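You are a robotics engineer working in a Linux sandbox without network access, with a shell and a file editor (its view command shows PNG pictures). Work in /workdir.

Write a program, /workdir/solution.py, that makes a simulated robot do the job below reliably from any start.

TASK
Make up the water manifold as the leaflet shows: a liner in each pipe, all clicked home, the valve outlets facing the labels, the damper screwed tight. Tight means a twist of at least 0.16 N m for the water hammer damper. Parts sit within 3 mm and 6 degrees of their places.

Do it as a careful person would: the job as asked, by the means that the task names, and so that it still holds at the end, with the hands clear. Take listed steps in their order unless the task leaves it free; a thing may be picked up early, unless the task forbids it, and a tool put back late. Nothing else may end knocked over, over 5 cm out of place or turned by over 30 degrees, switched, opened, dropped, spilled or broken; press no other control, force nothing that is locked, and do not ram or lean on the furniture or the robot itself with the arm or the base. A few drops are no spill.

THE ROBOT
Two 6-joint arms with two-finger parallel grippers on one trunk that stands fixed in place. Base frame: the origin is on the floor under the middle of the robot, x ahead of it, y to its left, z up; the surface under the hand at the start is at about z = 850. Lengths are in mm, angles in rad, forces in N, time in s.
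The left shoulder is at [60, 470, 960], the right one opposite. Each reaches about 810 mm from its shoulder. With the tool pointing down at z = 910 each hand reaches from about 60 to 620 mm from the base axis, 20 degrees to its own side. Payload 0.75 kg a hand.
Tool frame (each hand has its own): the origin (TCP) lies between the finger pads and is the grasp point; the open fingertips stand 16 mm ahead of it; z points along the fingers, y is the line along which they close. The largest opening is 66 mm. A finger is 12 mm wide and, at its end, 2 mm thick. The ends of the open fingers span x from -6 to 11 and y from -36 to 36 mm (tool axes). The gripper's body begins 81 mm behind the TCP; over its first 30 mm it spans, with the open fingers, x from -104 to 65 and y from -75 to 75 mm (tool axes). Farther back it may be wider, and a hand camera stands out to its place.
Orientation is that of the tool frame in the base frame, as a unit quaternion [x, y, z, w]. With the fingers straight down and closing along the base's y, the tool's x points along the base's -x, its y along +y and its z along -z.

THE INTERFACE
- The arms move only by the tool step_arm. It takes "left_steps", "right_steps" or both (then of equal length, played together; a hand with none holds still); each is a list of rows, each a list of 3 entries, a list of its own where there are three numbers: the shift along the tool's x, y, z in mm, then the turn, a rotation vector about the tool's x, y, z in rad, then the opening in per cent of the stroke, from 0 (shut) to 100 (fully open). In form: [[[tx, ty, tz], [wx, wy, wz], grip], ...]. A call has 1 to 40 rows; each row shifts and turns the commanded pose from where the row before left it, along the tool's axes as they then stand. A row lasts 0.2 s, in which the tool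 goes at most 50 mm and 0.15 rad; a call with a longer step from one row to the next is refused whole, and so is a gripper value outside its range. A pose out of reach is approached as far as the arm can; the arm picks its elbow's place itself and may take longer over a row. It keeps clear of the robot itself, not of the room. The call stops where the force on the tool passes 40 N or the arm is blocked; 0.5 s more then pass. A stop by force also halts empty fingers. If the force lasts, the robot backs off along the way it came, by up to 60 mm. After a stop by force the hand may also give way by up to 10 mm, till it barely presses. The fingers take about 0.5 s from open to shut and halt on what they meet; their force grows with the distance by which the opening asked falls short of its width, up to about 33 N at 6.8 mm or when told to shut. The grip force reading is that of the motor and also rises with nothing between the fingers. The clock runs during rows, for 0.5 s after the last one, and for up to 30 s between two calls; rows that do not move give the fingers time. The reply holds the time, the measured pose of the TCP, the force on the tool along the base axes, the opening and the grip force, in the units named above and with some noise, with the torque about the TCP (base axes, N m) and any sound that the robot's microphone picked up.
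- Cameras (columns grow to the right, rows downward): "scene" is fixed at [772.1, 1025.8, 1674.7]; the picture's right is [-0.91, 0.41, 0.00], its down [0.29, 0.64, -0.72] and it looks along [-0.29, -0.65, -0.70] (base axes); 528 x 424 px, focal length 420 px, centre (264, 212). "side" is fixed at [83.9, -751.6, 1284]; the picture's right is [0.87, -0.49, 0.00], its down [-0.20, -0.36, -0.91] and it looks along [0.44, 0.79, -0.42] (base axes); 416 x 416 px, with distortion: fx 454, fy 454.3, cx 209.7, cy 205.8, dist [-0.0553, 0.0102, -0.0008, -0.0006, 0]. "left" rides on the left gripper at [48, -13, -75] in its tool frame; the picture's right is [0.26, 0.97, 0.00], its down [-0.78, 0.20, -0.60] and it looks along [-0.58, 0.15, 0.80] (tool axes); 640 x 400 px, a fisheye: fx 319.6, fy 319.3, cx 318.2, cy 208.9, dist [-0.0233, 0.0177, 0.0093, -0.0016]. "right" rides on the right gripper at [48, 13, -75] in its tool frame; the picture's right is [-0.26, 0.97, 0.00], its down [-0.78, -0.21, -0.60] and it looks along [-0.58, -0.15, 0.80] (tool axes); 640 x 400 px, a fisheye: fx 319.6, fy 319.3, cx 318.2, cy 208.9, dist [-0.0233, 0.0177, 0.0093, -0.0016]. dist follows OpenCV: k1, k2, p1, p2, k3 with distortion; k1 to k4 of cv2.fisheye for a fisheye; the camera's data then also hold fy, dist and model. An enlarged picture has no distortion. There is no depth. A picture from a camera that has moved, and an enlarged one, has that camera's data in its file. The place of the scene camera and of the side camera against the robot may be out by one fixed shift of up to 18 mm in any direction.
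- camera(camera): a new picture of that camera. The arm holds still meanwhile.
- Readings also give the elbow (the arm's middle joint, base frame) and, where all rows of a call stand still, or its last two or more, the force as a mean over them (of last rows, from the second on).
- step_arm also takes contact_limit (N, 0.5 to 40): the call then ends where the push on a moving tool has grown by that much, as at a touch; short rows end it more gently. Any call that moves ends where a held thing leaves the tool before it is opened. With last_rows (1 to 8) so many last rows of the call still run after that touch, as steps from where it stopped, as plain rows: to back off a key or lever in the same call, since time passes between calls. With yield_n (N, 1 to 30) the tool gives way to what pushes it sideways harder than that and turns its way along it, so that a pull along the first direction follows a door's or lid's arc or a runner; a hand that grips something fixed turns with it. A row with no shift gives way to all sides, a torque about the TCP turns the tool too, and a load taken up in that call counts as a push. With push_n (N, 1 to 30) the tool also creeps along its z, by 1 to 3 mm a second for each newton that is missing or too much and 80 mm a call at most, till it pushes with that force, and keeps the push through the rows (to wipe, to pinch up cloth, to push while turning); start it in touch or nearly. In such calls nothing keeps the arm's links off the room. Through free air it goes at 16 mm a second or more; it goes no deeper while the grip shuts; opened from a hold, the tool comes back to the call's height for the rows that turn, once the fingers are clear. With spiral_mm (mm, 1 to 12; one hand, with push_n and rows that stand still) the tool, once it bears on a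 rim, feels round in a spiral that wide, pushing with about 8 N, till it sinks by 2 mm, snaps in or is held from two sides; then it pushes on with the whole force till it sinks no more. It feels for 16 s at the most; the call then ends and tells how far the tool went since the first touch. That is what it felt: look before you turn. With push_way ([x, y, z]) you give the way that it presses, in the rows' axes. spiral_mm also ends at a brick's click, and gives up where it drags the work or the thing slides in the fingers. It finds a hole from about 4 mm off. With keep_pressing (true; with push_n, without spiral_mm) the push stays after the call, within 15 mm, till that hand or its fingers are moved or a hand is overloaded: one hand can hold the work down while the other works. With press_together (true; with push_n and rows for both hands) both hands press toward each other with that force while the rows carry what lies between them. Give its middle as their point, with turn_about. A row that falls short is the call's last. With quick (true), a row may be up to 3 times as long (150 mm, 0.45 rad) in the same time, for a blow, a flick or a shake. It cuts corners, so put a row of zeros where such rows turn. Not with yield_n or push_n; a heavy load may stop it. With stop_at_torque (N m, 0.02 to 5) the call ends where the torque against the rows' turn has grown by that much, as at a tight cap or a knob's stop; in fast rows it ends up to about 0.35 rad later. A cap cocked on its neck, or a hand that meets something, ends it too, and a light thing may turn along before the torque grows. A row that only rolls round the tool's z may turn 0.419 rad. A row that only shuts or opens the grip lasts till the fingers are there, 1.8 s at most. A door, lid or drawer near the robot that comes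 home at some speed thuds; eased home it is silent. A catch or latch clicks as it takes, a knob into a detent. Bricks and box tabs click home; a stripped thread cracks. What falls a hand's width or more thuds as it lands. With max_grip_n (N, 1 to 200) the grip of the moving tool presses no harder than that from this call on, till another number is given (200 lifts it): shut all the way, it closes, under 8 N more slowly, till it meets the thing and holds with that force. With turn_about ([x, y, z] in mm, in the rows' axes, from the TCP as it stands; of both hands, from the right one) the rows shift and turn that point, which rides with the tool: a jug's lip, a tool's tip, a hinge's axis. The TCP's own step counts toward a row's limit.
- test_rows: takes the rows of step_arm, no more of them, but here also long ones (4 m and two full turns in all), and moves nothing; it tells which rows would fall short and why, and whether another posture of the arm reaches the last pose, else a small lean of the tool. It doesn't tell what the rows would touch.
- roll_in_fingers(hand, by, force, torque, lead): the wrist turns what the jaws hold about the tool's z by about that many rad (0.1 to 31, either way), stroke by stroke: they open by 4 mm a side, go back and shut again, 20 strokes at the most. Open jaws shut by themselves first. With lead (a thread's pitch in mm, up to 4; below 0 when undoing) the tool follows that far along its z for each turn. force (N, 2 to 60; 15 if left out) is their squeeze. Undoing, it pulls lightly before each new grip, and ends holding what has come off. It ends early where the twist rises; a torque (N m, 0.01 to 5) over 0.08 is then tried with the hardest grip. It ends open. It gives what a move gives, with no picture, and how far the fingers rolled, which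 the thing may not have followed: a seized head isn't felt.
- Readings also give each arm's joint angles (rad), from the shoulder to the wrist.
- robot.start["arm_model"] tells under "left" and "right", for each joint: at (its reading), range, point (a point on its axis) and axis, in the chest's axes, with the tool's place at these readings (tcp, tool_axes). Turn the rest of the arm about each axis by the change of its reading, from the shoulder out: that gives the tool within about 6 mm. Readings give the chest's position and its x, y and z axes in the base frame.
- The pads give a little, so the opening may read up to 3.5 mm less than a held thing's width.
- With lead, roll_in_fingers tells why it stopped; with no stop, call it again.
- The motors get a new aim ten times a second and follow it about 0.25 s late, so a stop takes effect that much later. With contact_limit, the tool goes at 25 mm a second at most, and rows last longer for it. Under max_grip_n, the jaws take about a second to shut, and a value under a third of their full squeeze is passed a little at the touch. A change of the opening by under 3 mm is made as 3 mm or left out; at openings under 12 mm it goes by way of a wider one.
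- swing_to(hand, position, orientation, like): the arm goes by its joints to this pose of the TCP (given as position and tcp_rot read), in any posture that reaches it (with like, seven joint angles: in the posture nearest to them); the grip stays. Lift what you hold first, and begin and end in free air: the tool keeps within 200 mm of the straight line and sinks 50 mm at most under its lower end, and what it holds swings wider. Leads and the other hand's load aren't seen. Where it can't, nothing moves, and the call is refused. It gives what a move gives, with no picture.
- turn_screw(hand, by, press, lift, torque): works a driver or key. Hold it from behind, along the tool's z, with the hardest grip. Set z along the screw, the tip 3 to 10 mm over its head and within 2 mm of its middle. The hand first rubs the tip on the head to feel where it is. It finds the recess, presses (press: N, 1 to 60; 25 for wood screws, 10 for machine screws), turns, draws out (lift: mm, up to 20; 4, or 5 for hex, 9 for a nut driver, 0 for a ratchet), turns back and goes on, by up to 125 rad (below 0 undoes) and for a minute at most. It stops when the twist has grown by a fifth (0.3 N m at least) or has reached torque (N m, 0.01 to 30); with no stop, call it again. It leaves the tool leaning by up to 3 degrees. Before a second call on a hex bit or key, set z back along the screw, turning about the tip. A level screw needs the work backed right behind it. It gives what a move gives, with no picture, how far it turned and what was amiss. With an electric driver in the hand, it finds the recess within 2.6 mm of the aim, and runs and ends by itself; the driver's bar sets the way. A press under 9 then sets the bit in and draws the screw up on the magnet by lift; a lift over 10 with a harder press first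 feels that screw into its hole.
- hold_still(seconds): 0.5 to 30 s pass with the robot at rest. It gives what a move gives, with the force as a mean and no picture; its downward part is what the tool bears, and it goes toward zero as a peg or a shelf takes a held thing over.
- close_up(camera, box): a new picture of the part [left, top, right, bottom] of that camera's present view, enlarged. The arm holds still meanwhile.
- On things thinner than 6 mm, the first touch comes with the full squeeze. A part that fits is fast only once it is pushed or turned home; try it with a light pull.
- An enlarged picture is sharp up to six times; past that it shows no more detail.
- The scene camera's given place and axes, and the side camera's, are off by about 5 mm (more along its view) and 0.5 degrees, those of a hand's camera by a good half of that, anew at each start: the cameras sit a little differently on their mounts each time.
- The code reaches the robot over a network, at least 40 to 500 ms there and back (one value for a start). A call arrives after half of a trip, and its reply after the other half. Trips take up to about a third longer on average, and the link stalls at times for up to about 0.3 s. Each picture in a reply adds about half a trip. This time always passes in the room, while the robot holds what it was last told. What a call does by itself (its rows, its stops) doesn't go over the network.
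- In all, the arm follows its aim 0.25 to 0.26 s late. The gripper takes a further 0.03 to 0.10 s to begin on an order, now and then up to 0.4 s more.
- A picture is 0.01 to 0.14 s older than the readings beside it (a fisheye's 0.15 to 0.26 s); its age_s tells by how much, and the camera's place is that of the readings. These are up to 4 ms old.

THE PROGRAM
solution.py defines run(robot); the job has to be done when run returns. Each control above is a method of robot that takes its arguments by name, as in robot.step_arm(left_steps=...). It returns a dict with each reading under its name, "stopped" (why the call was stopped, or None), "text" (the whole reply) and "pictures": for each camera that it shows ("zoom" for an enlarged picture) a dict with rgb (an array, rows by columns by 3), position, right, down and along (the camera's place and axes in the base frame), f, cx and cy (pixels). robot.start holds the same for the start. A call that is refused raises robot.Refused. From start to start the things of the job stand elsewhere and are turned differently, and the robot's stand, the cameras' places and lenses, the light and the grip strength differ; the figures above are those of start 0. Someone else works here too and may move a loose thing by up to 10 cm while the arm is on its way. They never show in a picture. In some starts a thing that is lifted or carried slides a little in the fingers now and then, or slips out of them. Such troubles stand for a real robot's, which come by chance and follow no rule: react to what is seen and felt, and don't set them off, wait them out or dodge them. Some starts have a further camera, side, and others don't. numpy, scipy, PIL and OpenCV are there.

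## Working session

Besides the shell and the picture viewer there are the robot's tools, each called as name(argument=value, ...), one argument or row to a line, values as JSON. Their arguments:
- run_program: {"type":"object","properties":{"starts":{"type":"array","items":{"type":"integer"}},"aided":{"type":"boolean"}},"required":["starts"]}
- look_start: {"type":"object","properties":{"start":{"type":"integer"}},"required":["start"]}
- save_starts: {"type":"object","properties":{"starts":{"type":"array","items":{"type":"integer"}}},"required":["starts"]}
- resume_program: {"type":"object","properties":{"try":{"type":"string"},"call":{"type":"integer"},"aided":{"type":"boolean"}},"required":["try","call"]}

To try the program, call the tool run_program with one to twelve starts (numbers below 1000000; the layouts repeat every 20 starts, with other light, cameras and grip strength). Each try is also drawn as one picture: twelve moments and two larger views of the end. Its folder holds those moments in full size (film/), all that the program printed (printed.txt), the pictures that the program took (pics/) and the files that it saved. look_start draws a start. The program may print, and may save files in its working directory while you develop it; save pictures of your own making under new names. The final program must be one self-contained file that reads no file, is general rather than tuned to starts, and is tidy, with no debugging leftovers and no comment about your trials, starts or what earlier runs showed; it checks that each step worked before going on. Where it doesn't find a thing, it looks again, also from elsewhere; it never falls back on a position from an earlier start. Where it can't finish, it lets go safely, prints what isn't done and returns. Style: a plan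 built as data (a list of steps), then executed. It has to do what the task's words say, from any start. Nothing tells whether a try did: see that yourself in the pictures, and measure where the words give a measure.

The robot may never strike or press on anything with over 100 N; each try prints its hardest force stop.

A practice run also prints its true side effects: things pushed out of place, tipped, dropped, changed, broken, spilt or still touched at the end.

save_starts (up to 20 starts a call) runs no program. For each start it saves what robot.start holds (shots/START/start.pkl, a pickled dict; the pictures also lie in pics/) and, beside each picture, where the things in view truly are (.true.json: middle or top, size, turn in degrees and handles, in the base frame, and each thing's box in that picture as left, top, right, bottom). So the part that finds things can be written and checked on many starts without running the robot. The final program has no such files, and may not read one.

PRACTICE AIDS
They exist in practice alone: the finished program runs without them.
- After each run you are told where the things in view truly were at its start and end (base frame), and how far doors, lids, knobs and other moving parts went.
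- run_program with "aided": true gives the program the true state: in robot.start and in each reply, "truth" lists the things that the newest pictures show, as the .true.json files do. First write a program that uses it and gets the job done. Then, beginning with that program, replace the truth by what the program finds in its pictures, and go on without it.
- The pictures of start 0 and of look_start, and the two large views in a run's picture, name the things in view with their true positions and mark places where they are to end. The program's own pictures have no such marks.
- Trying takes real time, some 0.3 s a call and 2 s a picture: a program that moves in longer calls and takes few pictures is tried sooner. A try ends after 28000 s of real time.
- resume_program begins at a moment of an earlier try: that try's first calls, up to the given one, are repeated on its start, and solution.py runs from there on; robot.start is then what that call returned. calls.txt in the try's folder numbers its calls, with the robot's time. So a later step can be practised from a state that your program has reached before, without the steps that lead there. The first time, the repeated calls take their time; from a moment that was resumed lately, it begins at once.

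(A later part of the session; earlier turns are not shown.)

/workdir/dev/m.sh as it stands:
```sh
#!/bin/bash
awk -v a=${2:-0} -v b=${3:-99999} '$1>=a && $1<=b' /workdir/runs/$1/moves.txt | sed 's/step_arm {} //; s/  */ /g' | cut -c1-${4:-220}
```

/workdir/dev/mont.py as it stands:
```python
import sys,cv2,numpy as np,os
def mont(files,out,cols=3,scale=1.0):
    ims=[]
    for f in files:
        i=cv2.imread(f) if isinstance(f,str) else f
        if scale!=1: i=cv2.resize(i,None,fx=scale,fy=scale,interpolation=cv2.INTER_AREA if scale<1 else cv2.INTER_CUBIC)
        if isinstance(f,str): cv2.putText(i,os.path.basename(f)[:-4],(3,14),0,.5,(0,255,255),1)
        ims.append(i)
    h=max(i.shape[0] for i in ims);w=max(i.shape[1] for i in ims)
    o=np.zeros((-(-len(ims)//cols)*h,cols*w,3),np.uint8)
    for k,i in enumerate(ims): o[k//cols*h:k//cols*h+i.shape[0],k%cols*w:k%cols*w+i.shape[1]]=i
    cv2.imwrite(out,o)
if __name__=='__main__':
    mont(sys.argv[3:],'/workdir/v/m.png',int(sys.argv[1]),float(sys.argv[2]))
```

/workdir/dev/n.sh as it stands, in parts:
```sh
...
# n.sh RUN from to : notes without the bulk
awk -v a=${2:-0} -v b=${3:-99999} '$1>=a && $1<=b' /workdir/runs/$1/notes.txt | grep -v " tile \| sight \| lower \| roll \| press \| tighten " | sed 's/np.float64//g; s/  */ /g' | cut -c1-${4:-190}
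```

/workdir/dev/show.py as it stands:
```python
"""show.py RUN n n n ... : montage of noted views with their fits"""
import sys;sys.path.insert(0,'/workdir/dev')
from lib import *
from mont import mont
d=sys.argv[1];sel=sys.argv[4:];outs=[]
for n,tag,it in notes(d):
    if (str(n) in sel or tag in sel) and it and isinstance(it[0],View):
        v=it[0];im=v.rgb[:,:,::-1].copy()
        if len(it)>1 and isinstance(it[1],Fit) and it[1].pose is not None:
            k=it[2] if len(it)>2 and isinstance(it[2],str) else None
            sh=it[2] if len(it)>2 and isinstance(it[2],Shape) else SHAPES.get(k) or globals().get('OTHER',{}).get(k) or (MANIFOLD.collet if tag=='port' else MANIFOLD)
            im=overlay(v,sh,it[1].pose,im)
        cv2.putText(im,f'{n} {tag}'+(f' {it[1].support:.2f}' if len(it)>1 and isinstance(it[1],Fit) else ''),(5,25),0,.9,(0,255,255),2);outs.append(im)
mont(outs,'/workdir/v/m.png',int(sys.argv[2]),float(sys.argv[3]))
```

View /workdir/v/m.png

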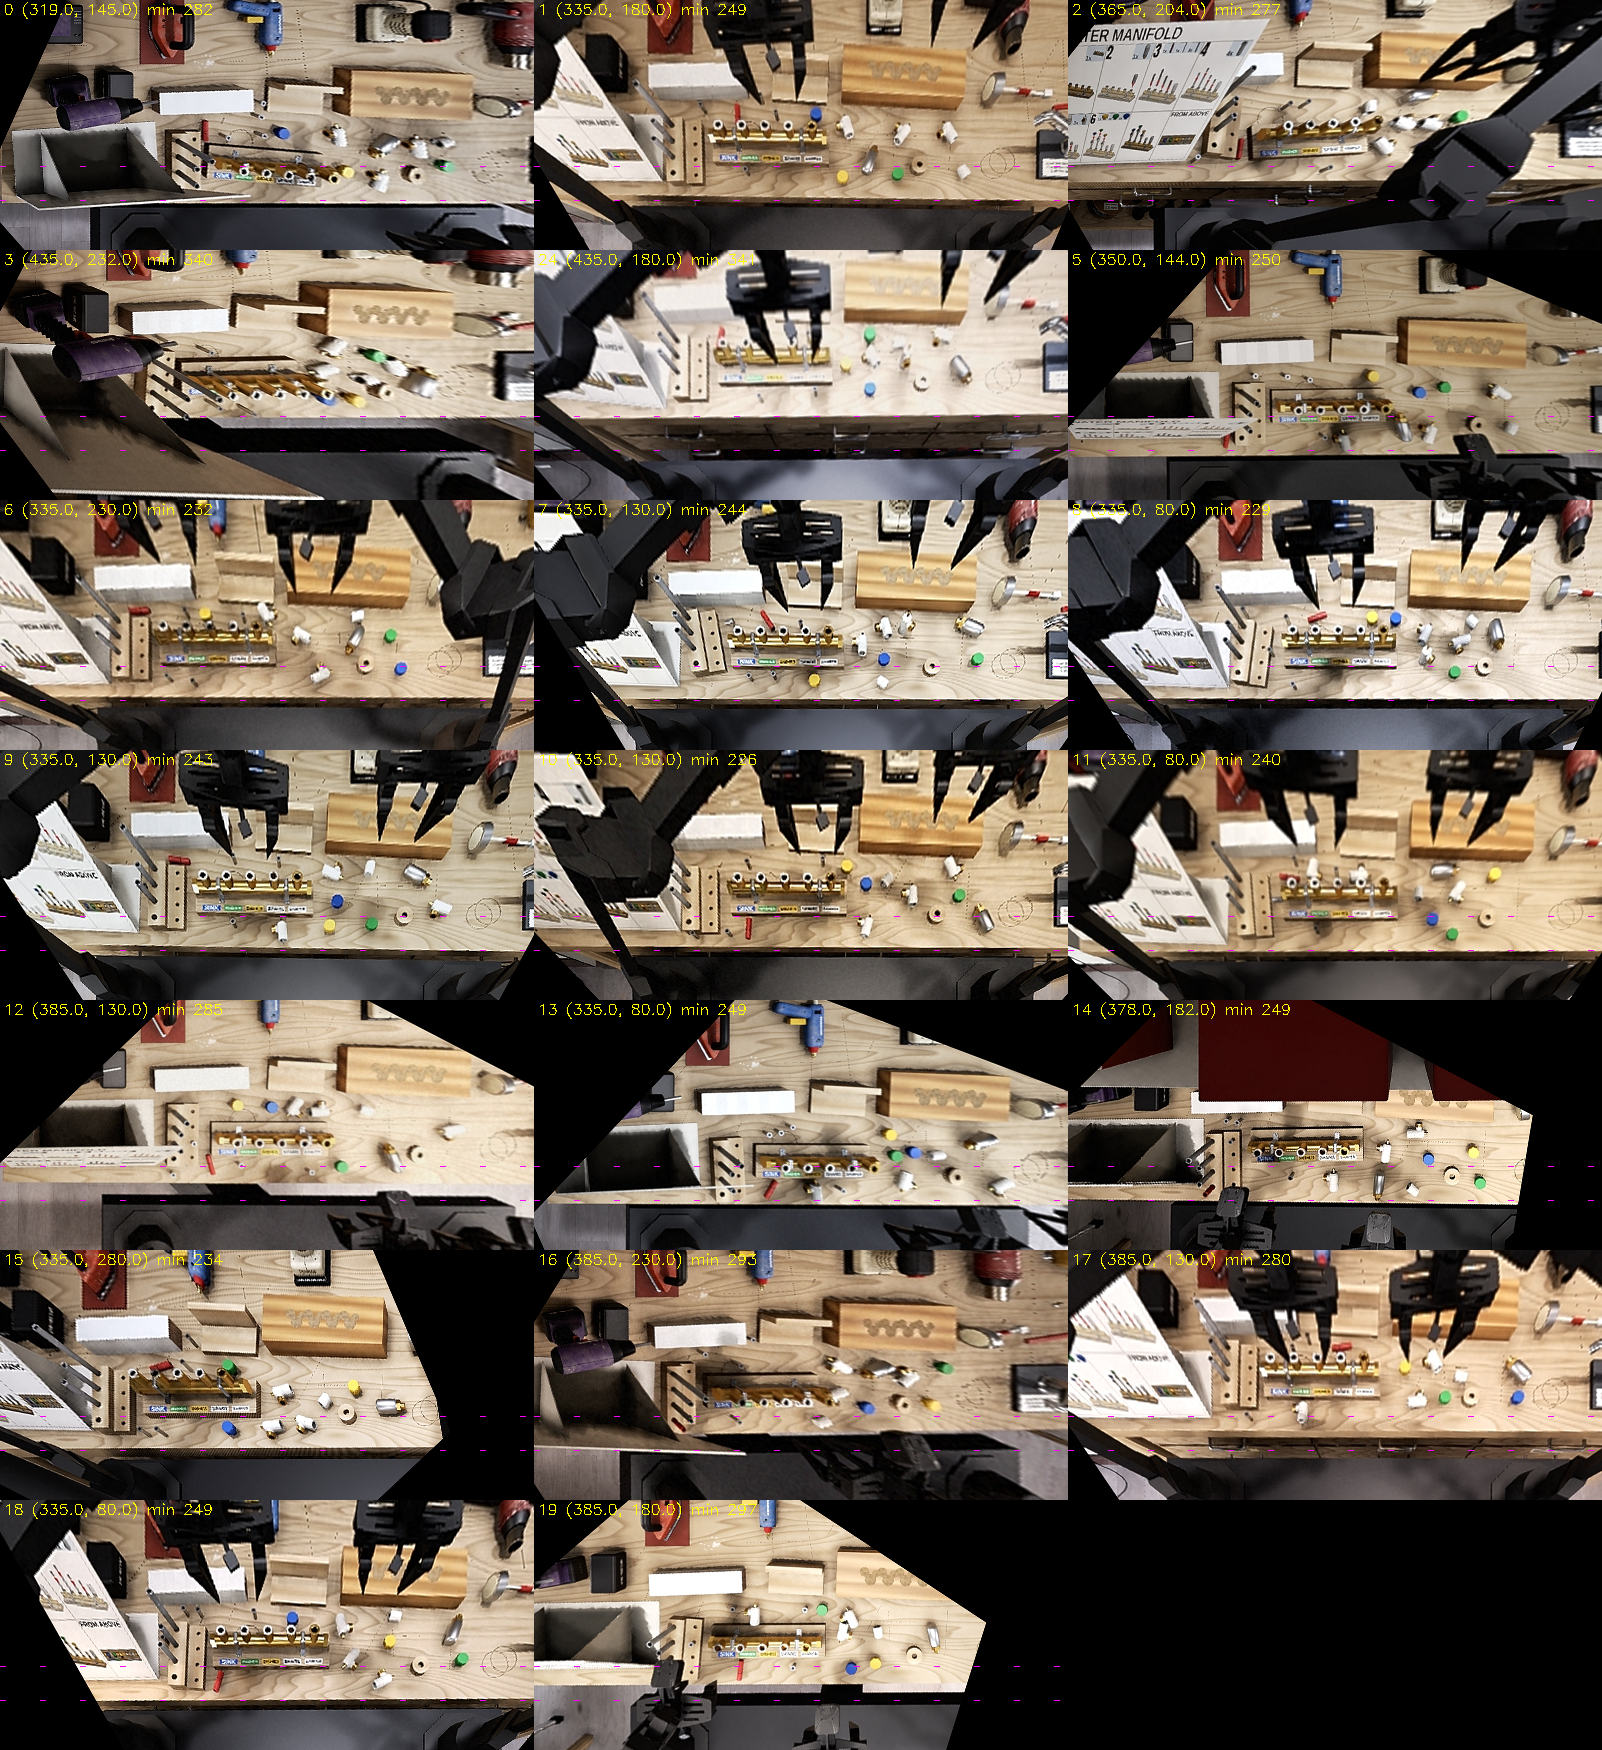

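```bash
cd /workdir && for s in 12 8 9; do echo == $s; grep " fitted " runs/027_start$s/notes.txt | sed 's/  */ /g' | cut -c1-120 | tail -11; done; grep -h STOP runs/027_start{8,9,12,2,5}/moves.txt | grep -v "torque against\|contact_limit" | sed 's/  */ /g' | cut -c1-330
```

```text
== 12
468 fitted view fit 0.78/206 valve [-0.43 -0.27 -0.43 0.97 -0.46 0.96] [0.78, 0.79, 0.35, 0.3] True
520 fitted view fit 0.78/206 valve [-0.16 0.77 -0.25 0.75 -0.9 1.58] [0.78, 0.78, 0.37, 0.29] True
557 fitted view fit 0.77/206 valve [-0.43 0.1 -0.9 1. -0.13 1.58] [0.77, 0.77, 0.37, 0.33] True
583 fitted view fit 0.80/145 blue wheel [ 1.76 0.65 24.97 0.2 -0.72 0.32] [0.8, 0.8, 0.33, 0.32] True
608 fitted view fit 0.80/147 yellow wheel [ 0.84 0.65 -3.43 0.56 -0.23 0.27] [0.8, 0.8, 0.25, 0.24] True
634 fitted view fit 0.77/143 green wheel [ 0.62 2.79 23.94 0.89 0.46 0.32] [0.77, 0.78, 0.29, 0.26] True
637 fitted view fit 0.96/133 damper [ 0.07 0.26 36.56 -0.44 0.24 -0.67] [0.96, 0.95, 0.51, 0.51] True
640 fitted view fit 0.78/144 green wheel [ 0.06 2.34 22.74 0.98 0.89 0.25] [0.78, 0.79, 0.2, 0.2] True
643 fitted view fit 0.83/141 blue wheel [ 1.11 0.59 27.37 0.19 -0.27 0.92] [0.83, 0.84, 0.33, 0.36] True
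646 fitted view fit 0.81/149 yellow wheel [ 0.45 0.31 30. 0.22 -0.31 0.6 ] [0.81, 0.81, 0.27, 0.25] True
649 fitted view fit 0.81/107 stop end [ 0.48 0.12 -0.01 0.27 -0.39 1.06] [0.81, 0.82, 0.22, 0.35] True
== 8
413 fitted view fit 0.81/207 valve [-0.6 -0.26 -0.68 0.45 0.02 1.62] [0.81, 0.81, 0.36, 0.35] True
445 fitted view fit 0.77/201 valve [ 0.01 -0.82 -0.31 0.04 -0.06 0.97] [0.77, 0.77, 0.36, 0.35] True
483 fitted view fit 0.78/211 valve [-0.36 -0.34 -0.38 0.29 -0.09 0.99] [0.78, 0.78, 0.41, 0.28] True
525 fitted view fit 0.83/144 blue wheel [ 0.64 -0.33 7.23 -0.38 -0.39 1.29] [0.83, 0.83, 0.42, 0.44] True
555 fitted view fit 0.78/141 yellow wheel [ 2.06 -0.5 -5.65 -0.43 -1.43 1.01] [0.78, 0.78, 0.77, 0.19] True
597 fitted view fit 0.82/147 green wheel [ 0.09 0.09 2.11 0.14 -0.23 1.81] [0.82, 0.82, 0.3, 0.3] True
600 fitted view fit 0.95/137 damper [ 0.26 0.77 25.22 -0.58 -0.33 0.85] [0.95, 0.92, 0.47, 0.47] True
603 fitted view fit 0.83/147 green wheel [0.01 0.1 1.6 0.29 0.09 1.94] [0.83, 0.83, 0.33, 0.31] True
606 fitted view fit 0.78/141 blue wheel [ 0.19 -0.57 7.57 -0.59 -0.36 1.5 ] [0.78, 0.78, 0.38, 0.4] True
609 fitted view fit 0.79/143 yellow wheel [ 1.61 -0.26 -6.41 -0.14 -1.15 1.13] [0.79, 0.79, 0.35, 0.24] True
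612 fitted view fit 0.70/110 stop end [-0.08 -0.65 -0. 0.35 -0.48 0.05] [0.7, 0.71, 0.28, 0.32] True
== 9
419 fitted view fit 0.77/204 valve [-0.28 1.31 0.39 0.72 -0.48 0.78] [0.77, 0.77, 0.35, 0.27] True
451 fitted view fit 0.79/207 valve [-0.31 0.61 0.49 -0.07 -0.43 0.22] [0.79, 0.8, 0.38, 0.23] True
486 fitted view fit 0.76/209 valve [-0.78 0.48 0.17 0.83 -0.5 0.57] [0.76, 0.76, 0.35, 0.24] True
512 fitted view fit 0.77/142 blue wheel [ 1.33 0.74 22.14 0.33 -0.7 0.59] [0.77, 0.79, 0.26, 0.32] True
539 fitted view fit 0.79/148 yellow wheel [ 0.78 1.14 -3.24 0.56 -0.33 0.39] [0.79, 0.79, 0.2, 0.17] True
580 fitted view fit 0.72/151 green wheel [-0.4 1.43 -0.4 0.85 0.13 0.74] [0.72, 0.72, 0.18, 0.22] True
583 fitted view fit 0.96/120 damper [ 0.07 0.19 0.88 -0.52 0.03 -0.4 ] [0.96, 0.93, 0.44, 0.43] True
586 fitted view fit 0.75/149 green wheel [-0.13 1.09 -2.69 0.8 0.03 -0.09] [0.75, 0.74, 0.22, 0.22] True
589 fitted view fit 0.80/143 blue wheel [ 0.42 0.35 21.04 0.17 -0.26 0.58] [0.8, 0.78, 0.29, 0.32] True
592 fitted view fit 0.75/145 yellow wheel [ 0.34 0.57 -4.32 0.13 -0.45 0.19] [0.75, 0.75, 0.23, 0.19] True
595 fitted view fit 0.77/109 stop end [ 0.04 -0.45 -0.01 0.55 -0.31 0.3 ] [0.77, 0.78, 0.27, 0.27] True
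248 right step_arm {'stop_at_torque': 0.15} 4 t 360.5 [347.78 -39. 975.53] F [-0.1, 3.4, 2.9] op 30.4 33.3 STOP stopped in row 4 (right hand): the torque grew by the amount asked; the commanded pose is now the measured one head pan, tilt: [0.065, 0.99] | stopped in row 4 (right hand): the torque grew by the amount asked; the com
985 left step_arm {} 1 t 1275.4 [ 343.56 200.72 1040.12] F [-0.2, -0.7, 0.8] op 32.3 33.1 STOP stopped in row 1 (left hand): the force on the tool passed its limit at 40 N (the readings are from after the stop); the commanded pose is now the measured one head pan, tilt: [0.065, 0.99] | stopped in row 1 (left hand): the force on 
115 right step_arm {} 5 t 208.0 [ 391.49 -337.9 897.22] F [1.4, 1.0, 0.2] op 0.0 25.6 STOP stopped in row 5 (right hand): the held thing left the tool; the commanded pose is now the measured one head pan, tilt: [0.045, 0.948] | stopped in row 5 (right hand): the held thing left the tool; the commanded pose is now the measured on
246 left step_arm {'stop_at_torque': 0.15} 4 t 400.6 [340.39 12.38 971.79] F [-7.0, 11.0, -0.9] op 31.1 33.0 STOP stopped in row 4 (left hand): the torque grew by the amount asked; the commanded pose is now the measured one head pan, tilt: [0.045, 0.948] | stopped in row 4 (left hand): the torque grew by the amount asked; the co
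320 left step_arm {'stop_at_torque': 0.15} 4 t 491.8 [372.52 26.09 971.1 ] F [6.7, -8.4, 5.1] op 30.7 33.0 STOP stopped in row 3 (left hand): the torque grew by the amount asked; the commanded pose is now the measured one stopped in row 3 (left hand): the torque grew by the amount asked; the commanded pose is now the measured on
230 left step_arm {'stop_at_torque': 0.15} 4 t 331.0 [375.45 82.16 968.61] F [-3.6, 5.9, -0.8] op 30.6 33.1 STOP stopped in row 4 (left hand): the torque grew by the amount asked; the commanded pose is now the measured one stopped in row 4 (left hand): the torque grew by the amount asked; the commanded pose is now the measured o
229 left step_arm {'stop_at_torque': 0.15} 4 t 447.9 [349.07 22.07 976.33] F [7.5, -9.6, 7.8] op 30.3 33.0 STOP stopped in row 4 (left hand): the torque grew by the amount asked; the commanded pose is now the measured one stopped in row 4 (left hand): the torque grew by the amount asked; the commanded pose is now the measured on
```

```bash
cd /workdir && awk '/STEP valve on the washer/{f=1} /STEP blue/{f=0} f' runs/027_start12/notes.txt | sed 's/np.float64//g; s/  */ /g' | cut -c1-170
```

```text
521 STEP valve on the washer port 1249.00 cp 12 call 938
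522 hold valve [470.16 60.57 863.54] right side 180 8 24 11 35.00 8.22
523 inspect view fit 0.88/189 valve [ 0.74 -0.01 0.15 0.61 -0.66 -0.15] [0.88]
524 touch [ 0.35 2.59 36.18] [9.0, 8.2, 0.2] [0.17, -0.12, -0.06]
525 inspect view fit 0.87/168 valve [-0.49 0.24 0.26 0.11 -2.58 -0.75] [0.87]
526 touch [ 0.34 3.95 14.63] [12.1, 12.4, 0.5] [0.07, -0.08, -0.02]
527 touch [1.82 4.19 9.13] [14.0, 14.6, -0.6] [-0.12, 0.12, 0.07]
528 take valve 23.00 33.30 [5.7, 4.3, 9.1]
529 seat view fit 0.88/140 valve [-48.51 71.09 -55.93 -9.79 -0.86 10.74] [ 1.69 0.4 -0.4 ] [0.99 0.03 0.14]
530 meeting top 4 502 [[ -0.29 0.9 -0.34] [ 330.88 -77.05 1021.06]]
531 seat view fit 0.84/141 valve [-49.68 70.45 -54.99 -8.1 -0.46 10.34] [ 0.08 -0.21 0.91] [0.99 0.03 0.11]
532 taker view fit 0.76/205 valve [ 1.75 -0.93 -1.7 0. 0.86 0.2 ]
533 taker view fit 0.80/203 valve [-0.33 -0.35 -0.22 0.36 -0.75 -0.51]
534 take valve 23.50 33.00 [-4.9, 9.4, 0.1]
535 seat view fit 0.80/175 valve [-179.82 -1.84 0.54 3.02 -0.2 43.69] [-0.71 -0.86 2.62] [-0. -0. -1.]
536 yaw 0.00 1.10 0.96 [ -0.09 23.88 -25.11]
537 seat view fit 0.81/175 valve [179.74 2.14 -0.32 2.31 -1.06 46.31] [-0.85 0.29 -0.61] [-0. -0.01 -1. ]
538 target view fit 0.93/105 [ 0.03 0.08 0. -1.47 -0.32 1.03]
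539 lower [-4.78 4.48 15.55] [-5.8, 5.3, -5.9] [ 0.06 0.27 -0.08]
540 lower [-1.58 0.99 13.84] [-6.4, 5.6, -5.2] [0.06 0.39 0.03]
541 lower [-0.16 -0.3 11.93] [-6.4, 5.6, -4.5] [0.07 0.39 0.03]
542 lower [ 1.61 -1.67 12.09] [1.8, -0.9, 2.5] [-0.4 0.74 0.03]
543 lower [ 1.32 -1.48 7.9 ] [4.1, -2.7, 3.1] [-0.17 0.5 -0.08]
544 lower [ 0.84 -1.09 3.73] [4.7, -5.6, 2.9] [0.07 0.39 0.04]
545 lower [ 0.74 -0.99 2.73] [6.0, -5.7, 4.2] [0.06 0.28 0.04]
546 lower [ 0.06 -0.21 0.06] [7.6, -6.8, 4.1] [0.29 0.05 0.04]
547 lower [ 0.08 -0.41 -1.84] [7.3, -6.3, 3.9] [0.3 0.05 0.05]
548 lower [-0.03 -0.41 -4.43] [8.3, -5.2, 3.4] [ 0.29 -0.07 0.05]
549 press [ -0.01 0.64 -10.7 ] [1.9, -0.7, 8.1] 0
550 press [ -0.47 0.59 -13.96] [1.0, -1.6, 7.1] 0
551 press [ -0.92 0.97 -17.01] [-0.8, -0.5, 8.7] 0
552 press [ -0.81 0.86 -17.5 ] [2.7, -2.2, 15.4] 0
553 press [ -0.51 0.85 -18. ] [3.4, -2.4, 21.9] 0
554 press [ -0.41 0.96 -19. ] [0.2, -0.7, 21.4] 0
555 press [ -0.72 0.94 -23.38] [3.9, -4.5, 25.7] 1
556 base view fit 0.85/317 [ 0.1 0.48 0.06 0.93 0.87 -0.96]
557 fitted view fit 0.77/206 valve [-0.43 0.1 -0.9 1. -0.13 1.58] [0.77, 0.77, 0.37, 0.33] True
```

```bash
cd /workdir && awk '/STEP green wheel/{f=1} /STEP damper/{f=0} f' runs/027_start12/notes.txt | sed 's/np.float64//g; s/  */ /g' | cut -c1-170 | head -28;  awk '/STEP yellow wheel/{f=1} /STEP green/{f=0} f' runs/027_start8/notes.txt | sed 's/np.float64//g; s/  */ /g' | cut -c1-170 | head -31 | tail -24; dev/m.sh 027_start8 975 990 140
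```

```text
609 STEP green wheel on the washer port 1428.50 cp 15 call 1103
610 hold green wheel [303.58 -76.56 862.01] left top 270 -8 0 15 48.50 0.67
611 inspect view fit 0.80/152 green wheel [ 0.25 -0.24 24.75 0.37 0.67 -1.64] [0.8]
612 inspect view fit 0.83/134 green wheel [ 0.18 -0.11 -2.17 -0.38 -0.83 2.6 ] [0.83]
613 take green wheel 32.30 32.90 [-6.8, 14.9, -0.4]
614 seat view fit 0.83/111 green wheel [-160.9 -72.14 10.78 3.23 -0.56 20.56] [1.2 0.54 1.49] [-0.15 0. -0.99]
615 yaw 0.00 0.62 0.48 [-15.62 0.04 -22.91]
616 seat view fit 0.84/112 green wheel [-165.82 -60.54 12.49 4.43 -0.03 22.05] [ 1.24 -0.83 -0.27] [-0.15 -0. -0.99]
617 target view fit 0.84/135 [-0.13 0.11 -1.27 0.65 0.85 1.09]
618 lower [ 0.23 1.25 10.35] [8.6, -6.2, 5.6] [0.29 0.02 0.28]
619 lower [0.28 0.72 9.54] [7.7, -6.3, 4.3] [0.18 0.14 0.29]
620 lower [ 0.43 -0.04 8.03] [7.3, -5.3, 4.4] [0.07 0.25 0.3 ]
621 lower [-0.25 -0.18 3.76] [7.1, -7.4, 4.3] [0.2 0.03 0.41]
622 lower [-0.01 -0.48 2.26] [6.5, -6.3, 3.7] [0.19 0.14 0.3 ]
623 lower [ 0.16 -0.46 -1.04] [8.2, -6.8, 4.4] [0.19 0.03 0.3 ]
624 lower [ 0.29 -0.56 -2.26] [7.5, -6.2, 4.9] [0.19 0.14 0.3 ]
625 lower [ 0.21 -0.07 -4.55] [8.1, -6.9, 4.6] [0.19 0.14 0.3 ]
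626 press [-0.24 0.35 -8.15] [4.2, -3.0, 2.4] 0
627 press [ -1.44 0.65 -10. ] [5.6, -4.4, 8.0] 0
628 press [ -1.78 1. -10.09] [4.6, -2.5, 9.9] 0
629 press [ -2.05 1.05 -10.28] [6.6, -3.3, 17.6] 0
630 press [ -2.29 1.05 -10.47] [6.0, -1.3, 22.1] 0
631 press [ -2.95 0.77 -10.72] [3.2, 2.6, 21.7] 0
632 press [ -2.91 0.73 -11.81] [5.1, -0.9, 29.6] 1
633 base view fit 0.87/330 [ 0.15 0.7 -0.08 -1.24 -0.24 -1.13]
634 fitted view fit 0.77/143 green wheel [ 0.62 2.79 23.94 0.89 0.46 0.32] [0.77, 0.78, 0.29, 0.26] True
638 STEP green wheel on the washer port 1476.70 cp 17 call 1148
639 base view fit 0.85/284 [ 0.14 0.4 0.04 0.11 0.99 -0.09]
533 seat view fit 0.78/115 yellow wheel [-170.83 -20.92 38.9 11.45 -0.55 26.33] [-0.93 -0.32 0.55] [-0.43 0. -0.9 ]
534 yaw 285.00 0.20 0.00 [-10.71 0.08 -22.59]
535 seat view fit 0.76/119 yellow wheel [-171.64 -19.42 38.58 10.52 -0.87 26.88] [ 0.1 0.53 -0.19] [-0.43 0. -0.9 ]
536 target view fit 0.77/127 [ 0.28 0.08 0.51 -0.56 -0.36 0.1 ]
537 lower [ 1.84 0.72 12.74] [4.3, -6.8, 3.4] [ 0.28 -0.1 0.21]
538 lower [1.53 1.55 9.21] [6.1, -7.1, 2.9] [ 0.23 -0.19 0.26]
539 lower [1.81 0.44 9.42] [5.0, -5.8, 2.3] [ 0.3 -0.1 0.25]
540 lower [0.76 0.93 5.59] [5.2, -7.7, 3.7] [ 0.31 -0.28 0.2 ]
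541 lower [-0.77 -0.13 3.88] [6.2, -6.4, 2.4] [ 0.23 -0.22 0.24]
542 lower [-0.66 -0.22 3.88] [5.6, -6.2, 3.6] [ 0.23 -0.22 0.24]
543 lower [-0.77 -0.13 3.78] [4.9, -7.4, 2.0] [ 0.23 -0.22 0.24]
544 lower [-0.68 -0.03 3.78] [4.1, -4.5, 0.8] [ 0.23 -0.22 0.24]
545 lower [-0.43 -0.26 3.98] [4.2, -5.5, 3.2] [ 0.31 -0.12 0.31]
546 lower [ 0.2 -0.76 2.85] [3.9, -4.8, 3.6] [0.46 0.06 0.29]
547 lower [-0.42 -0.92 -0.73] [4.4, -5.4, 3.1] [0.15 0.18 0.41]
548 lower [-0.16 -0.12 -3.12] [5.7, -7.0, 3.7] [0.15 0.2 0.37]
549 lower [ 0.24 -0.21 -3.86] [3.9, -5.4, 3.4] [0.16 0.21 0.38]
550 press [-0.07 1.83 -8.24] [3.0, -7.2, 5.1] 0
551 press [-0.15 2.54 -8.83] [1.7, -4.8, 9.3] 0
552 press [-0.43 3.83 -9.21] [1.7, -5.7, 14.1] 0
553 press [ -1.07 4.39 -10.11] [0.7, -6.0, 19.4] 1
554 base view fit 0.82/307 [ 0.11 -0.24 0.33 0.57 0.28 0.18]
555 fitted view fit 0.78/141 yellow wheel [ 2.06 -0.5 -5.65 -0.43 -1.43 1.01] [0.78, 0.78, 0.77, 0.19] True
607 STEP yellow wheel on the dishes port 1446.70 cp 19 call 1122
975 left 1 t 1267.4 [ 343.97 200.36 1046.62] F [6.4, -6.2, 3.2] op 32.3 33.5 head pan, tilt: [0.065, 0.99]
976 left 2 t 1268.4 [ 343.92 199.78 1043.66] F [4.4, -4.9, 2.0] op 32.3 32.5 head pan, tilt: [0.065, 0.99]
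977 left 1 t 1269.2 [ 343.03 200.62 1042.3 ] F [4.0, -4.5, 3.7] op 32.3 32.6 head pan, tilt: [0.065, 0.99]
978 left 1 t 1270.0 [ 342.6 200.99 1041.39] F [4.2, -3.1, 7.2] op 32.3 32.8 head pan, tilt: [0.065, 0.99]
979 left 1 t 1270.8 [ 342.73 201.03 1041.29] F [0.8, -1.2, 11.8] op 32.3 32.6 head pan, tilt: [0.065, 0.99]
980 left 1 t 1271.5 [ 342.72 201.12 1041.18] F [3.7, -3.1, 19.6] op 32.3 32.7 head pan, tilt: [0.065, 0.99]
981 left 1 t 1272.3 [ 342.7 201.32 1041.08] F [-1.3, 2.6, 18.2] op 32.3 33.1 head pan, tilt: [0.065, 0.99]
982 left 1 t 1273.1 [ 342.8 201.21 1040.88] F [3.9, -3.7, 29.1] op 32.3 33.5 head pan, tilt: [0.065, 0.99]
983 left 1 t 1273.9 [ 342.91 201.12 1040.88] F [-0.4, 0.8, 28.5] op 32.3 33.0 head pan, tilt: [0.065, 0.99]
984 left 1 t 1274.7 [ 343.73 201.01 1040.1 ] F [1.3, -1.4, 38.9] op 32.3 33.0 head pan, tilt: [0.065, 0.99] | heard: snap
985 left 1 t 1275.4 [ 343.56 200.72 1040.12] F [-0.2, -0.7, 0.8] op 32.3 33.1 STOP stopped in row 1 (left hand): the force on the tool passe
986 left 1 t 1276.4 [ 343.34 200.9 1040.22] F [-2.8, 3.0, -2.4] op 48.3 0.0 head pan, tilt: [0.065, 0.99]
987 left 5 t 1278.0 [ 341.69 202.67 1082.7 ] F [-3.4, 3.3, -5.1] op 48.3 0.0 head pan, tilt: [0.065, 0.99]
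988 left 7 t 1280.2 [ 240.36 225.05 1140.26] F [1.9, -6.4, 3.8] op 66.1 0.0 head pan, tilt: [0.065, 0.99]
```

```bash
cd /workdir && awk '/STEP short pipe on the dishes/{f=1} /STEP pipe stub/{f=0} f' runs/027_start5/notes.txt | sed 's/np.float64//g; s/  */ /g' | cut -c1-150 | head -75
```

```text
174 STEP short pipe on the dishes port 597.80 cp 3 call 325
175 hold short pipe [347.5 400.19 899.56] left top 120 -25 0 69 31.00 1.77
176 inspect view fit 0.88/128 short pipe [ 0.26 -0.42 0.03 -4.26 1.18 -0.86] [0.88]
177 inspect view fit 0.75/134 short pipe [-0.17 -0.03 -0.03 0.19 -0.41 0.16] [0.75]
178 take short pipe 13.30 32.80 [-1.7, 0.3, 0.4]
179 seat view fit 0.93/158 short pipe [142.21 -82.57 -32.59 31.3 -0.12 68.54] [ 0.26 -0.66 -1.02] [-0.43 0. -0.9 ]
180 yaw 30.00 1.18 0.96 [-10.9 -23.87 -22.63]
181 seat view fit 0.97/159 short pipe [142.08 -82.4 -32.63 31.56 -0.78 67.52] [-1.91 -0.71 0.63] [-0.43 0.01 -0.9 ]
182 target view fit 0.83/62 [-0.03 0.03 -0. 0.18 -0.25 -0.51]
183 lower [ 2.66 1.57 10.85] [4.9, -9.5, 1.4] [ 0.25 0.22 -0.01]
184 lower [2.1 1.73 9.75] [4.3, -9.0, 2.4] [0.36 0.23 0.45]
185 lower [1.5 0.36 9.54] [4.7, -7.0, 0.8] [0.15 0.17 0.5 ]
186 lower [-0.13 -0.67 5.96] [4.5, -8.0, 1.9] [-0.09 0.11 0.42]
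187 lower [-0.77 0.26 2.78] [4.6, -8.6, 2.0] [-0.02 0.16 0.19]
188 lower [-0.87 -0.01 2.37] [4.1, -8.0, 0.6] [-0.1 0.02 0.22]
189 lower [-0.87 0.09 2.56] [3.1, -3.6, -0.7] [-0.1 0.02 0.22]
190 lower [-0.87 0.09 2.66] [2.0, -3.4, -1.1] [-0.1 0.02 0.22]
191 lower [-0.87 0.09 2.87] [-1.4, 2.0, -3.4] [-0.11 0.02 0.21]
192 lower [-0.38 -0.84 2.86] [2.3, -3.3, 0.4] [-0.38 0.05 0.14]
193 lower [-0.37 -0.84 2.96] [1.6, -2.5, 0.6] [-0.38 0.05 0.14]
194 lower [ 0.7 -1.12 2.05] [3.5, -6.4, 1.2] [-0.6 -0.01 0.19]
195 lower [ 0.45 -0.16 0.95] [3.1, -6.2, 1.6] [-0.49 0.02 0.17]
196 lower [ 0.23 0.5 -1.23] [3.3, -6.5, 1.2] [-0.37 0.05 0.15]
197 lower [ 0.28 0.17 -2.44] [3.3, -5.7, 1.7] [-0.54 -0.12 0.31]
198 lower [ 0.42 0.08 -3.84] [2.9, -4.4, 2.2] [-0.67 -0.14 0.23]
199 press [ -1.03 0.91 -19.31] [1.9, 0.5, 2.0] 0
200 press [ -1.89 0.15 -20.17] [4.7, -1.3, 13.1] 0
201 press [ -4.1 -2. -20.61] [9.0, -4.2, 21.3] 0
202 press [ -5.8 -2.95 -20.87] [11.0, -4.4, 24.7] 0
203 press [ -6.25 -3.02 -20.96] [10.9, 0.2, 29.0] 0
204 press [ -6.64 -3.62 -21.23] [16.5, -1.3, 32.9] 0
205 base view fit 0.88/372 [ 0.1 0.01 0.15 0.7 0.31 -0.6 ]
206 fitted view fit 0.99/150 short pipe [ 0.03 0.34 -0. -0.01 0.21 1.46] [0.99, 0.98, 0.49, 0.5] False
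207 lower [ 0.93 -0.8 7.34] [6.5, -7.3, 2.8] [-0.1 -0.44 -0.04]
208 lower [ 0.97 -0.46 4.32] [7.6, -8.1, 2.5] [ 0.06 -0.4 -0.08]
209 lower [0.57 0.14 3.52] [7.8, -7.6, 2.7] [ 0.06 -0.4 -0.08]
210 lower [0.06 0.54 1.72] [7.7, -8.0, 2.6] [ 0.05 -0.4 -0.17]
211 lower [0.36 0.24 1.21] [6.7, -7.3, 1.8] [ 0.05 -0.4 -0.17]
212 lower [0.38 0.3 0.4 ] [7.5, -7.2, 2.2] [ 0.01 -0.24 -0.16]
213 lower [ 0.31 0.19 -0.91] [5.0, -6.9, 2.4] [ 0.07 -0.14 -0.15]
214 lower [ 0.67 0.05 -1.83] [5.4, -7.8, 4.5] [ 0.18 0.05 -0.14]
215 press [ 0.55 0.25 -1.93] [2.2, -3.6, 4.8] 0
216 press [-0.41 0.9 -2.3 ] [0.5, -0.2, 7.0] 0
217 press [-0.16 1.25 -2.52] [0.5, -1.0, 15.7] 0
218 press [-0.37 1.05 -5.24] [-0.7, 0.0, 14.2] 1
219 TROUBLE short pipe on the dishes port the short pipe was not yet home
220 base view fit 0.50/331 [-0.24 -0.1 0.62 3.41 7.51 -0.8 ]
221 spot view fit 0.76/503
222 TROUBLE short pipe on the dishes port the manifold has moved
223 base view fit 0.88/332 [ 0.01 0.14 0.01 -0.15 0.4 0.11]
224 fitted view fit 0.98/157 short pipe [-0.01 0.31 0.01 -0.25 0.14 0.02] [0.98, 0.97, 0.55, 0.56] True
```

```bash
cd /workdir && dev/m.sh 027_start5 352 385 150 | sed 's/head pan.*\]//'; grep " base " runs/027_start5/notes.txt | sed 's/  */ /g' | head -8; python3 dev/show.py runs/027_start5 3 0.6 205 220 221 223
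```

```text
352 left 1 t 650.0 [ 346.78 141.01 1003.11] F [4.6, -8.6, 2.0] op 13.3 32.3 
353 left 1 t 651.2 [ 346.78 140.92 1002.71] F [4.1, -8.0, 0.6] op 13.3 33.0 
354 left 1 t 652.4 [ 346.78 141.02 1002.9 ] F [3.1, -3.6, -0.7] op 13.3 32.7 
355 left 1 t 653.5 [ 346.79 141.02 1003. ] F [2.0, -3.4, -1.1] op 13.3 32.9 
356 left 1 t 654.7 [ 346.79 141.02 1003.2 ] F [-1.4, 2.0, -3.4] op 13.3 33.3 
357 left 1 t 655.9 [ 347.1 140.33 1003.19] F [2.3, -3.3, 0.4] op 13.3 33.5 
358 left 1 t 657.1 [ 347.1 140.33 1003.29] F [1.6, -2.5, 0.6] op 13.3 33.5 
359 left 1 t 658.3 [ 348.11 140.34 1002.37] F [3.5, -6.4, 1.2] op 13.3 32.7 
360 left 1 t 659.5 [ 347.89 141.15 1001.28] F [3.1, -6.2, 1.6] op 13.3 33.5 
361 left 1 t 660.6 [347.7 141.66 999.1 ] F [3.3, -6.5, 1.2] op 13.3 33.1 
362 left 1 t 661.8 [347.8 141.68 997.89] F [3.3, -5.7, 1.7] op 13.3 33.3 
363 left 1 t 663.0 [347.91 141.7 996.49] F [2.9, -4.4, 2.2] op 13.3 33.2 
364 left 4 t 664.8 [347.84 142.4 988.01] F [0.6, -0.8, 2.8] op 13.3 32.6 
365 left 1 t 666.0 [347.75 142.92 981.05] F [1.9, 0.5, 2.0] op 13.3 32.6 
366 left 1 t 667.2 [347.85 142.64 980.21] F [4.7, -1.3, 13.1] op 13.3 33.3 
367 left 1 t 668.3 [346.59 141.57 979.73] F [9.0, -4.2, 21.3] op 13.3 32.8 
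368 left 1 t 669.5 [345.28 140.94 979.46] F [11.0, -4.4, 24.7] op 13.3 32.8 
369 left 1 t 670.7 [345.26 140.95 979.36] F [10.9, 0.2, 29.0] op 13.3 33.5 
370 left 1 t 671.9 [345.14 140.62 979.07] F [16.5, -1.3, 32.9] op 13.3 33.4 
371 left 2 t 673.4 [345.53 137.08 984.04] F [-3.9, 4.9, -4.3] op 12.9 33.1 
372 left 1 t 674.8 [349.86 137.59 986.96] F [-0.8, 1.5, -3.3] op 28.9 0.0 
373 left 5 t 676.8 [ 350.43 138.09 1027.83] F [-0.1, -0.7, -4.0] op 28.9 0.2 
374 left 9 t 679.7 [ 280.75 205.61 1089.7 ] F [2.8, -5.1, 3.9] op 65.9 0.1 
375 left 2 t 681.1 [ 280.94 206.86 1069.77] F [1.3, 0.1, 3.9] op 65.9 0.0 
378 left 14 t 686.8 [ 350.52 138.59 1060.65] F [-6.5, 7.4, -4.1] op 0.0 25.2 
379 left 2 t 688.2 [ 351.69 137.63 1028.86] F [5.2, -5.1, 3.3] op 0.0 25.5 
380 left 2 t 689.7 [ 352.85 139.24 1013.35] F [6.5, -7.3, 2.8] op 0.0 25.5 
381 left 1 t 690.8 [ 352.84 139.56 1010.33] F [7.6, -8.1, 2.5] op 0.0 25.3 
382 left 1 t 692.0 [ 352.44 140.16 1009.53] F [7.8, -7.6, 2.7] op 0.0 25.5 
383 left 1 t 693.2 [ 351.93 140.56 1007.73] F [7.7, -8.0, 2.6] op 0.0 25.3 
384 left 1 t 694.4 [ 352.23 140.26 1007.22] F [6.7, -7.3, 1.8] op 0.0 25.2 
385 left 1 t 695.6 [ 352.24 140.36 1006.42] F [7.5, -7.2, 2.2] op 0.0 25.3 
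116 base view fit 0.90/255 [-0.13 0.11 -0.48 -1.41 -0.18 0.07]
146 base view fit 0.85/380 [ 0.04 -0.17 0.04 0.31 0.01 -0.41]
172 base view fit 0.82/262 [-0.01 0.37 -0.1 -0.9 0.11 -0.45]
205 base view fit 0.88/372 [ 0.1 0.01 0.15 0.7 0.31 -0.6 ]
220 base view fit 0.50/331 [-0.24 -0.1 0.62 3.41 7.51 -0.8 ]
223 base view fit 0.88/332 [ 0.01 0.14 0.01 -0.15 0.4 0.11]
291 base view fit 0.88/243 [ 0.22 0.35 0.06 -0.73 0.07 1.5 ]
317 base view fit 0.85/216 [ 0.08 0.48 -0.13 0.09 -0.1 -0.46]
```

View /workdir/v/m.png

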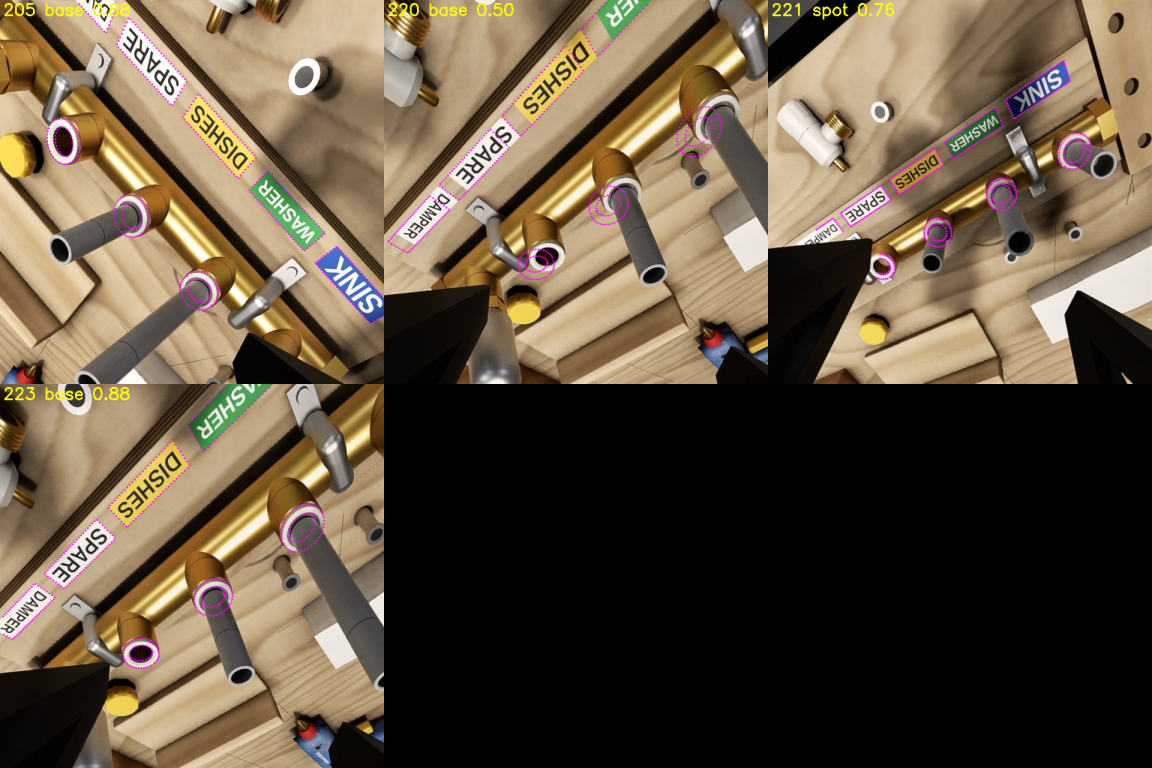

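```bash
cd /workdir && dev/m.sh 027_start5 386 398 170 | sed 's/head pan.*\]//'; awk '/STEP short pipe on the sink/{f=1} /STEP short pipe on the dishes/{f=0} f' runs/027_start12/notes.txt | sed 's/np.float64//g; s/  */ /g' | cut -c1-130 | head -75
```

```text
386 left 1 t 696.8 [ 352.14 140.27 1005.11] F [5.0, -6.9, 2.4] op 0.0 25.5 
387 left 1 t 697.9 [ 352.45 140.17 1004.2 ] F [5.4, -7.8, 4.5] op 0.0 25.0 
388 left 1 t 699.1 [ 352.34 140.36 1004.1 ] F [2.2, -3.6, 4.8] op 0.0 25.3 
389 left 1 t 700.3 [ 351.46 140.97 1003.72] F [0.5, -0.2, 7.0] op 0.0 25.6 
390 left 1 t 701.5 [ 351.65 141.35 1003.5 ] F [0.5, -1.0, 15.7] op 0.0 25.2 
391 left 1 t 702.7 [ 351.56 141.04 1000.76] F [-0.7, 0.0, 14.2] op 0.0 25.1 heard: snap
392 left 1 t 703.9 [ 351.84 140.55 1000.85] F [2.8, -3.9, 4.1] op 0.0 25.7 
393 left 4 t 705.6 [ 349.46 141.38 1024.9 ] F [-1.0, 0.5, -3.6] op 0.0 25.2 
394 left 8 t 708.6 [ 270.74 158.86 1095.74] F [2.7, -6.9, 3.7] op 65.5 0.0 
395 left 2 t 710.0 [ 269.61 160.23 1075.97] F [1.1, -3.5, -0.1] op 65.5 0.1 
397 left 7 t 713.5 [ 329.85 202.53 1119.98] F [-5.8, 4.8, -4.8] op 65.5 0.1 
184 STEP short pipe on the sink port 546.80 cp 2 call 368
185 hold short pipe [371.73 406.24 898.66] left top 105 -16 0 69 25.00 1.85
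186 inspect view fit 0.86/114 short pipe [-0.08 -0.12 0.02 0.11 -0.46 -0.25] [0.86]
187 inspect view fit 0.71/124 short pipe [0.05 0.05 0. 0.19 0.38 0.3 ] [0.71]
188 take short pipe 13.30 33.10 [-2.7, -0.4, 3.9]
189 seat view fit 0.93/176 short pipe [ 134.01 -102.73 -18.75 21.09 0.91 73.63] [-0.08 -0.4 -0.01] [-0.28 -0. -0.96]
190 yaw 300.00 0.87 0.68 [-18.47 -12.08 -20.64]
191 seat view fit 0.94/176 short pipe [ 134.12 -102.84 -18.88 21.02 0.51 73.62] [-1.42 -1.05 0.55] [-0.28 -0. -0.96]
192 target view fit 0.85/65 [-0.03 -0.04 0. -0.38 -0. -0.33]
193 lower [-0.37 -2.67 10.05] [3.8, -2.6, 1.5] [-0.07 0.34 -0.33]
194 lower [ 0.12 -0.51 7.27] [2.9, -2.1, 1.9] [-0.03 0.45 -0.34]
195 lower [-0.48 -0.37 6.18] [4.3, -1.6, 1.7] [-0.18 0.41 -0.31]
196 lower [-0.49 -0.27 4.28] [2.7, -1.7, 2.2] [-0.11 0.5 -0.17]
197 lower [ 0.71 -0.52 3.76] [0.2, -1.3, 3.3] [-0. 0.72 -0.24]
198 lower [-1.53 0.22 2.7 ] [-2.1, 1.3, -0.7] [-0.37 0.27 -0.12]
199 lower [-1.89 0.69 1.23] [-4.8, 2.3, -1.6] [-0.49 0.06 -0.2 ]
200 lower [-1.51 0.64 0.52] [-7.1, 2.5, -3.0] [-0.59 -0.14 -0.03]
201 lower [-1.41 0.8 -0.25] [-6.7, 3.3, -2.8] [-0.64 -0.24 -0.02]
202 lower [-0.03 0.11 0.03] [-5.3, 2.6, -2.6] [-0.64 -0.24 -0.03]
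203 lower [ 0.38 -0.08 -0.28] [-4.5, 2.1, -0.5] [-0.64 -0.24 -0.03]
204 lower [ 1.83 -0.41 -0.99] [-3.4, 2.2, 2.9] [-0.43 -0.1 -0.05]
205 lower [ 2.77 -1.52 -1.1 ] [-0.3, -0.8, 8.1] [-0.45 0.32 0.05]
206 lower [ 2.31 -2.23 -2.39] [2.1, -1.0, 9.7] [-0.49 0.47 0.05]
207 TROUBLE short pipe on the sink port the short pipe met the rim
208 yaw 285.00 0.91 0.68 [-18.53 -12.06 -20.59]
209 seat view fit 0.93/178 short pipe [ 134.05 -102.78 -19.08 19.59 -0.54 74.17] [ 1.83 -0.11 -0.36] [-0.31 0. -0.95]
210 target view fit 0.80/65 [-0.02 -0.04 0. -0.38 0.03 -0.09]
211 lower [ 0.03 -1.6 11.24] [0.9, -0.2, 4.7] [-0.04 -0.12 -0.64]
212 lower [-0.47 -0.84 8.76] [1.8, -0.4, 3.4] [-0.13 -0.05 -0.62]
213 lower [ 0.75 -0.37 7.16] [0.2, 0.4, 3.6] [-0.06 0.05 -0.63]
214 lower [0.34 0.23 4.45] [2.0, -1.0, 3.4] [-0.06 0.05 -0.63]
215 lower [0.24 0.02 3.26] [1.4, -0.4, 3.4] [-0.03 0.05 -0.47]
216 lower [-0.08 0.11 0.27] [1.6, -0.7, 3.3] [-0.03 0.05 -0.47]
217 lower [-0. 0.1 -1.64] [0.4, -0.5, 2.8] [-0.04 0.05 -0.47]
218 lower [ 0.33 -0.15 -3.93] [0.4, -0.2, 3.4] [-0.04 0.06 -0.47]
219 press [ -0.47 1.03 -20.93] [2.0, -4.0, 7.1] 0
220 press [ -0.48 2.1 -21.48] [0.7, -3.3, 14.0] 0
221 press [ -0.36 3.26 -21.69] [0.1, -3.5, 18.2] 0
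222 press [ -0.32 4.46 -21.79] [2.2, -5.0, 28.5] 0
223 press [ -0.14 4.83 -21.9 ] [2.9, -7.6, 31.9] 0
224 press [ -0.04 4.83 -22. ] [3.8, -7.9, 35.1] 0
225 base view fit 0.84/250 [ 0.07 0.37 -0.13 0.62 0.68 -0.32]
226 fitted view fit 0.97/150 short pipe [-0.07 0.43 -0.01 0.77 0.36 1.31] [0.97, 0.97, 0.51, 0.49] False
227 lower [-0.26 0.01 9.36] [0.6, -1.5, 3.3] [-0.13 0.18 0.22]
228 lower [ 0.53 -0.18 7.94] [-0.2, -1.0, 2.7] [-0.13 0.18 0.22]
229 lower [-0.27 0.12 4.75] [1.3, -1.2, 4.0] [-0.13 0.18 0.22]
230 lower [ 0.34 -0.17 3.05] [1.1, -0.2, 3.0] [-0.12 0.18 0.22]
231 lower [-0.16 0.12 0.95] [1.7, -1.4, 3.2] [-0.12 0.18 0.22]
232 lower [ 0.05 0.24 -0.76] [1.5, -2.4, 6.4] [-0.12 0.18 0.23]
233 lower [ 0.71 -0.5 -0.99] [1.7, -1.1, 11.5] [-0.07 0.4 0.33]
234 press [ 0.05 0.1 -1.27] [-1.4, 0.9, 13.1] 0
235 press [ 0.54 1. -1.26] [0.6, 0.0, 20.1] 0
236 press [ 0.1 1.08 -1.55] [2.0, -0.7, 26.0] 0
237 press [-0.51 1.42 -1.83] [-1.6, 1.6, 27.2] 0
238 press [-0.98 1.08 -3.02] [-3.4, 3.0, 30.7] 1
239 TROUBLE short pipe on the sink port the short pipe was not yet home
240 base view fit 0.85/364 [-0.07 0.02 0.05 -1.16 -0.69 -0.5 ]
241 fitted view fit 0.98/152 short pipe [-0.03 0.08 -0. -0.28 -0.03 1. ] [0.98, 0.97, 0.96, 0.51] True
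```

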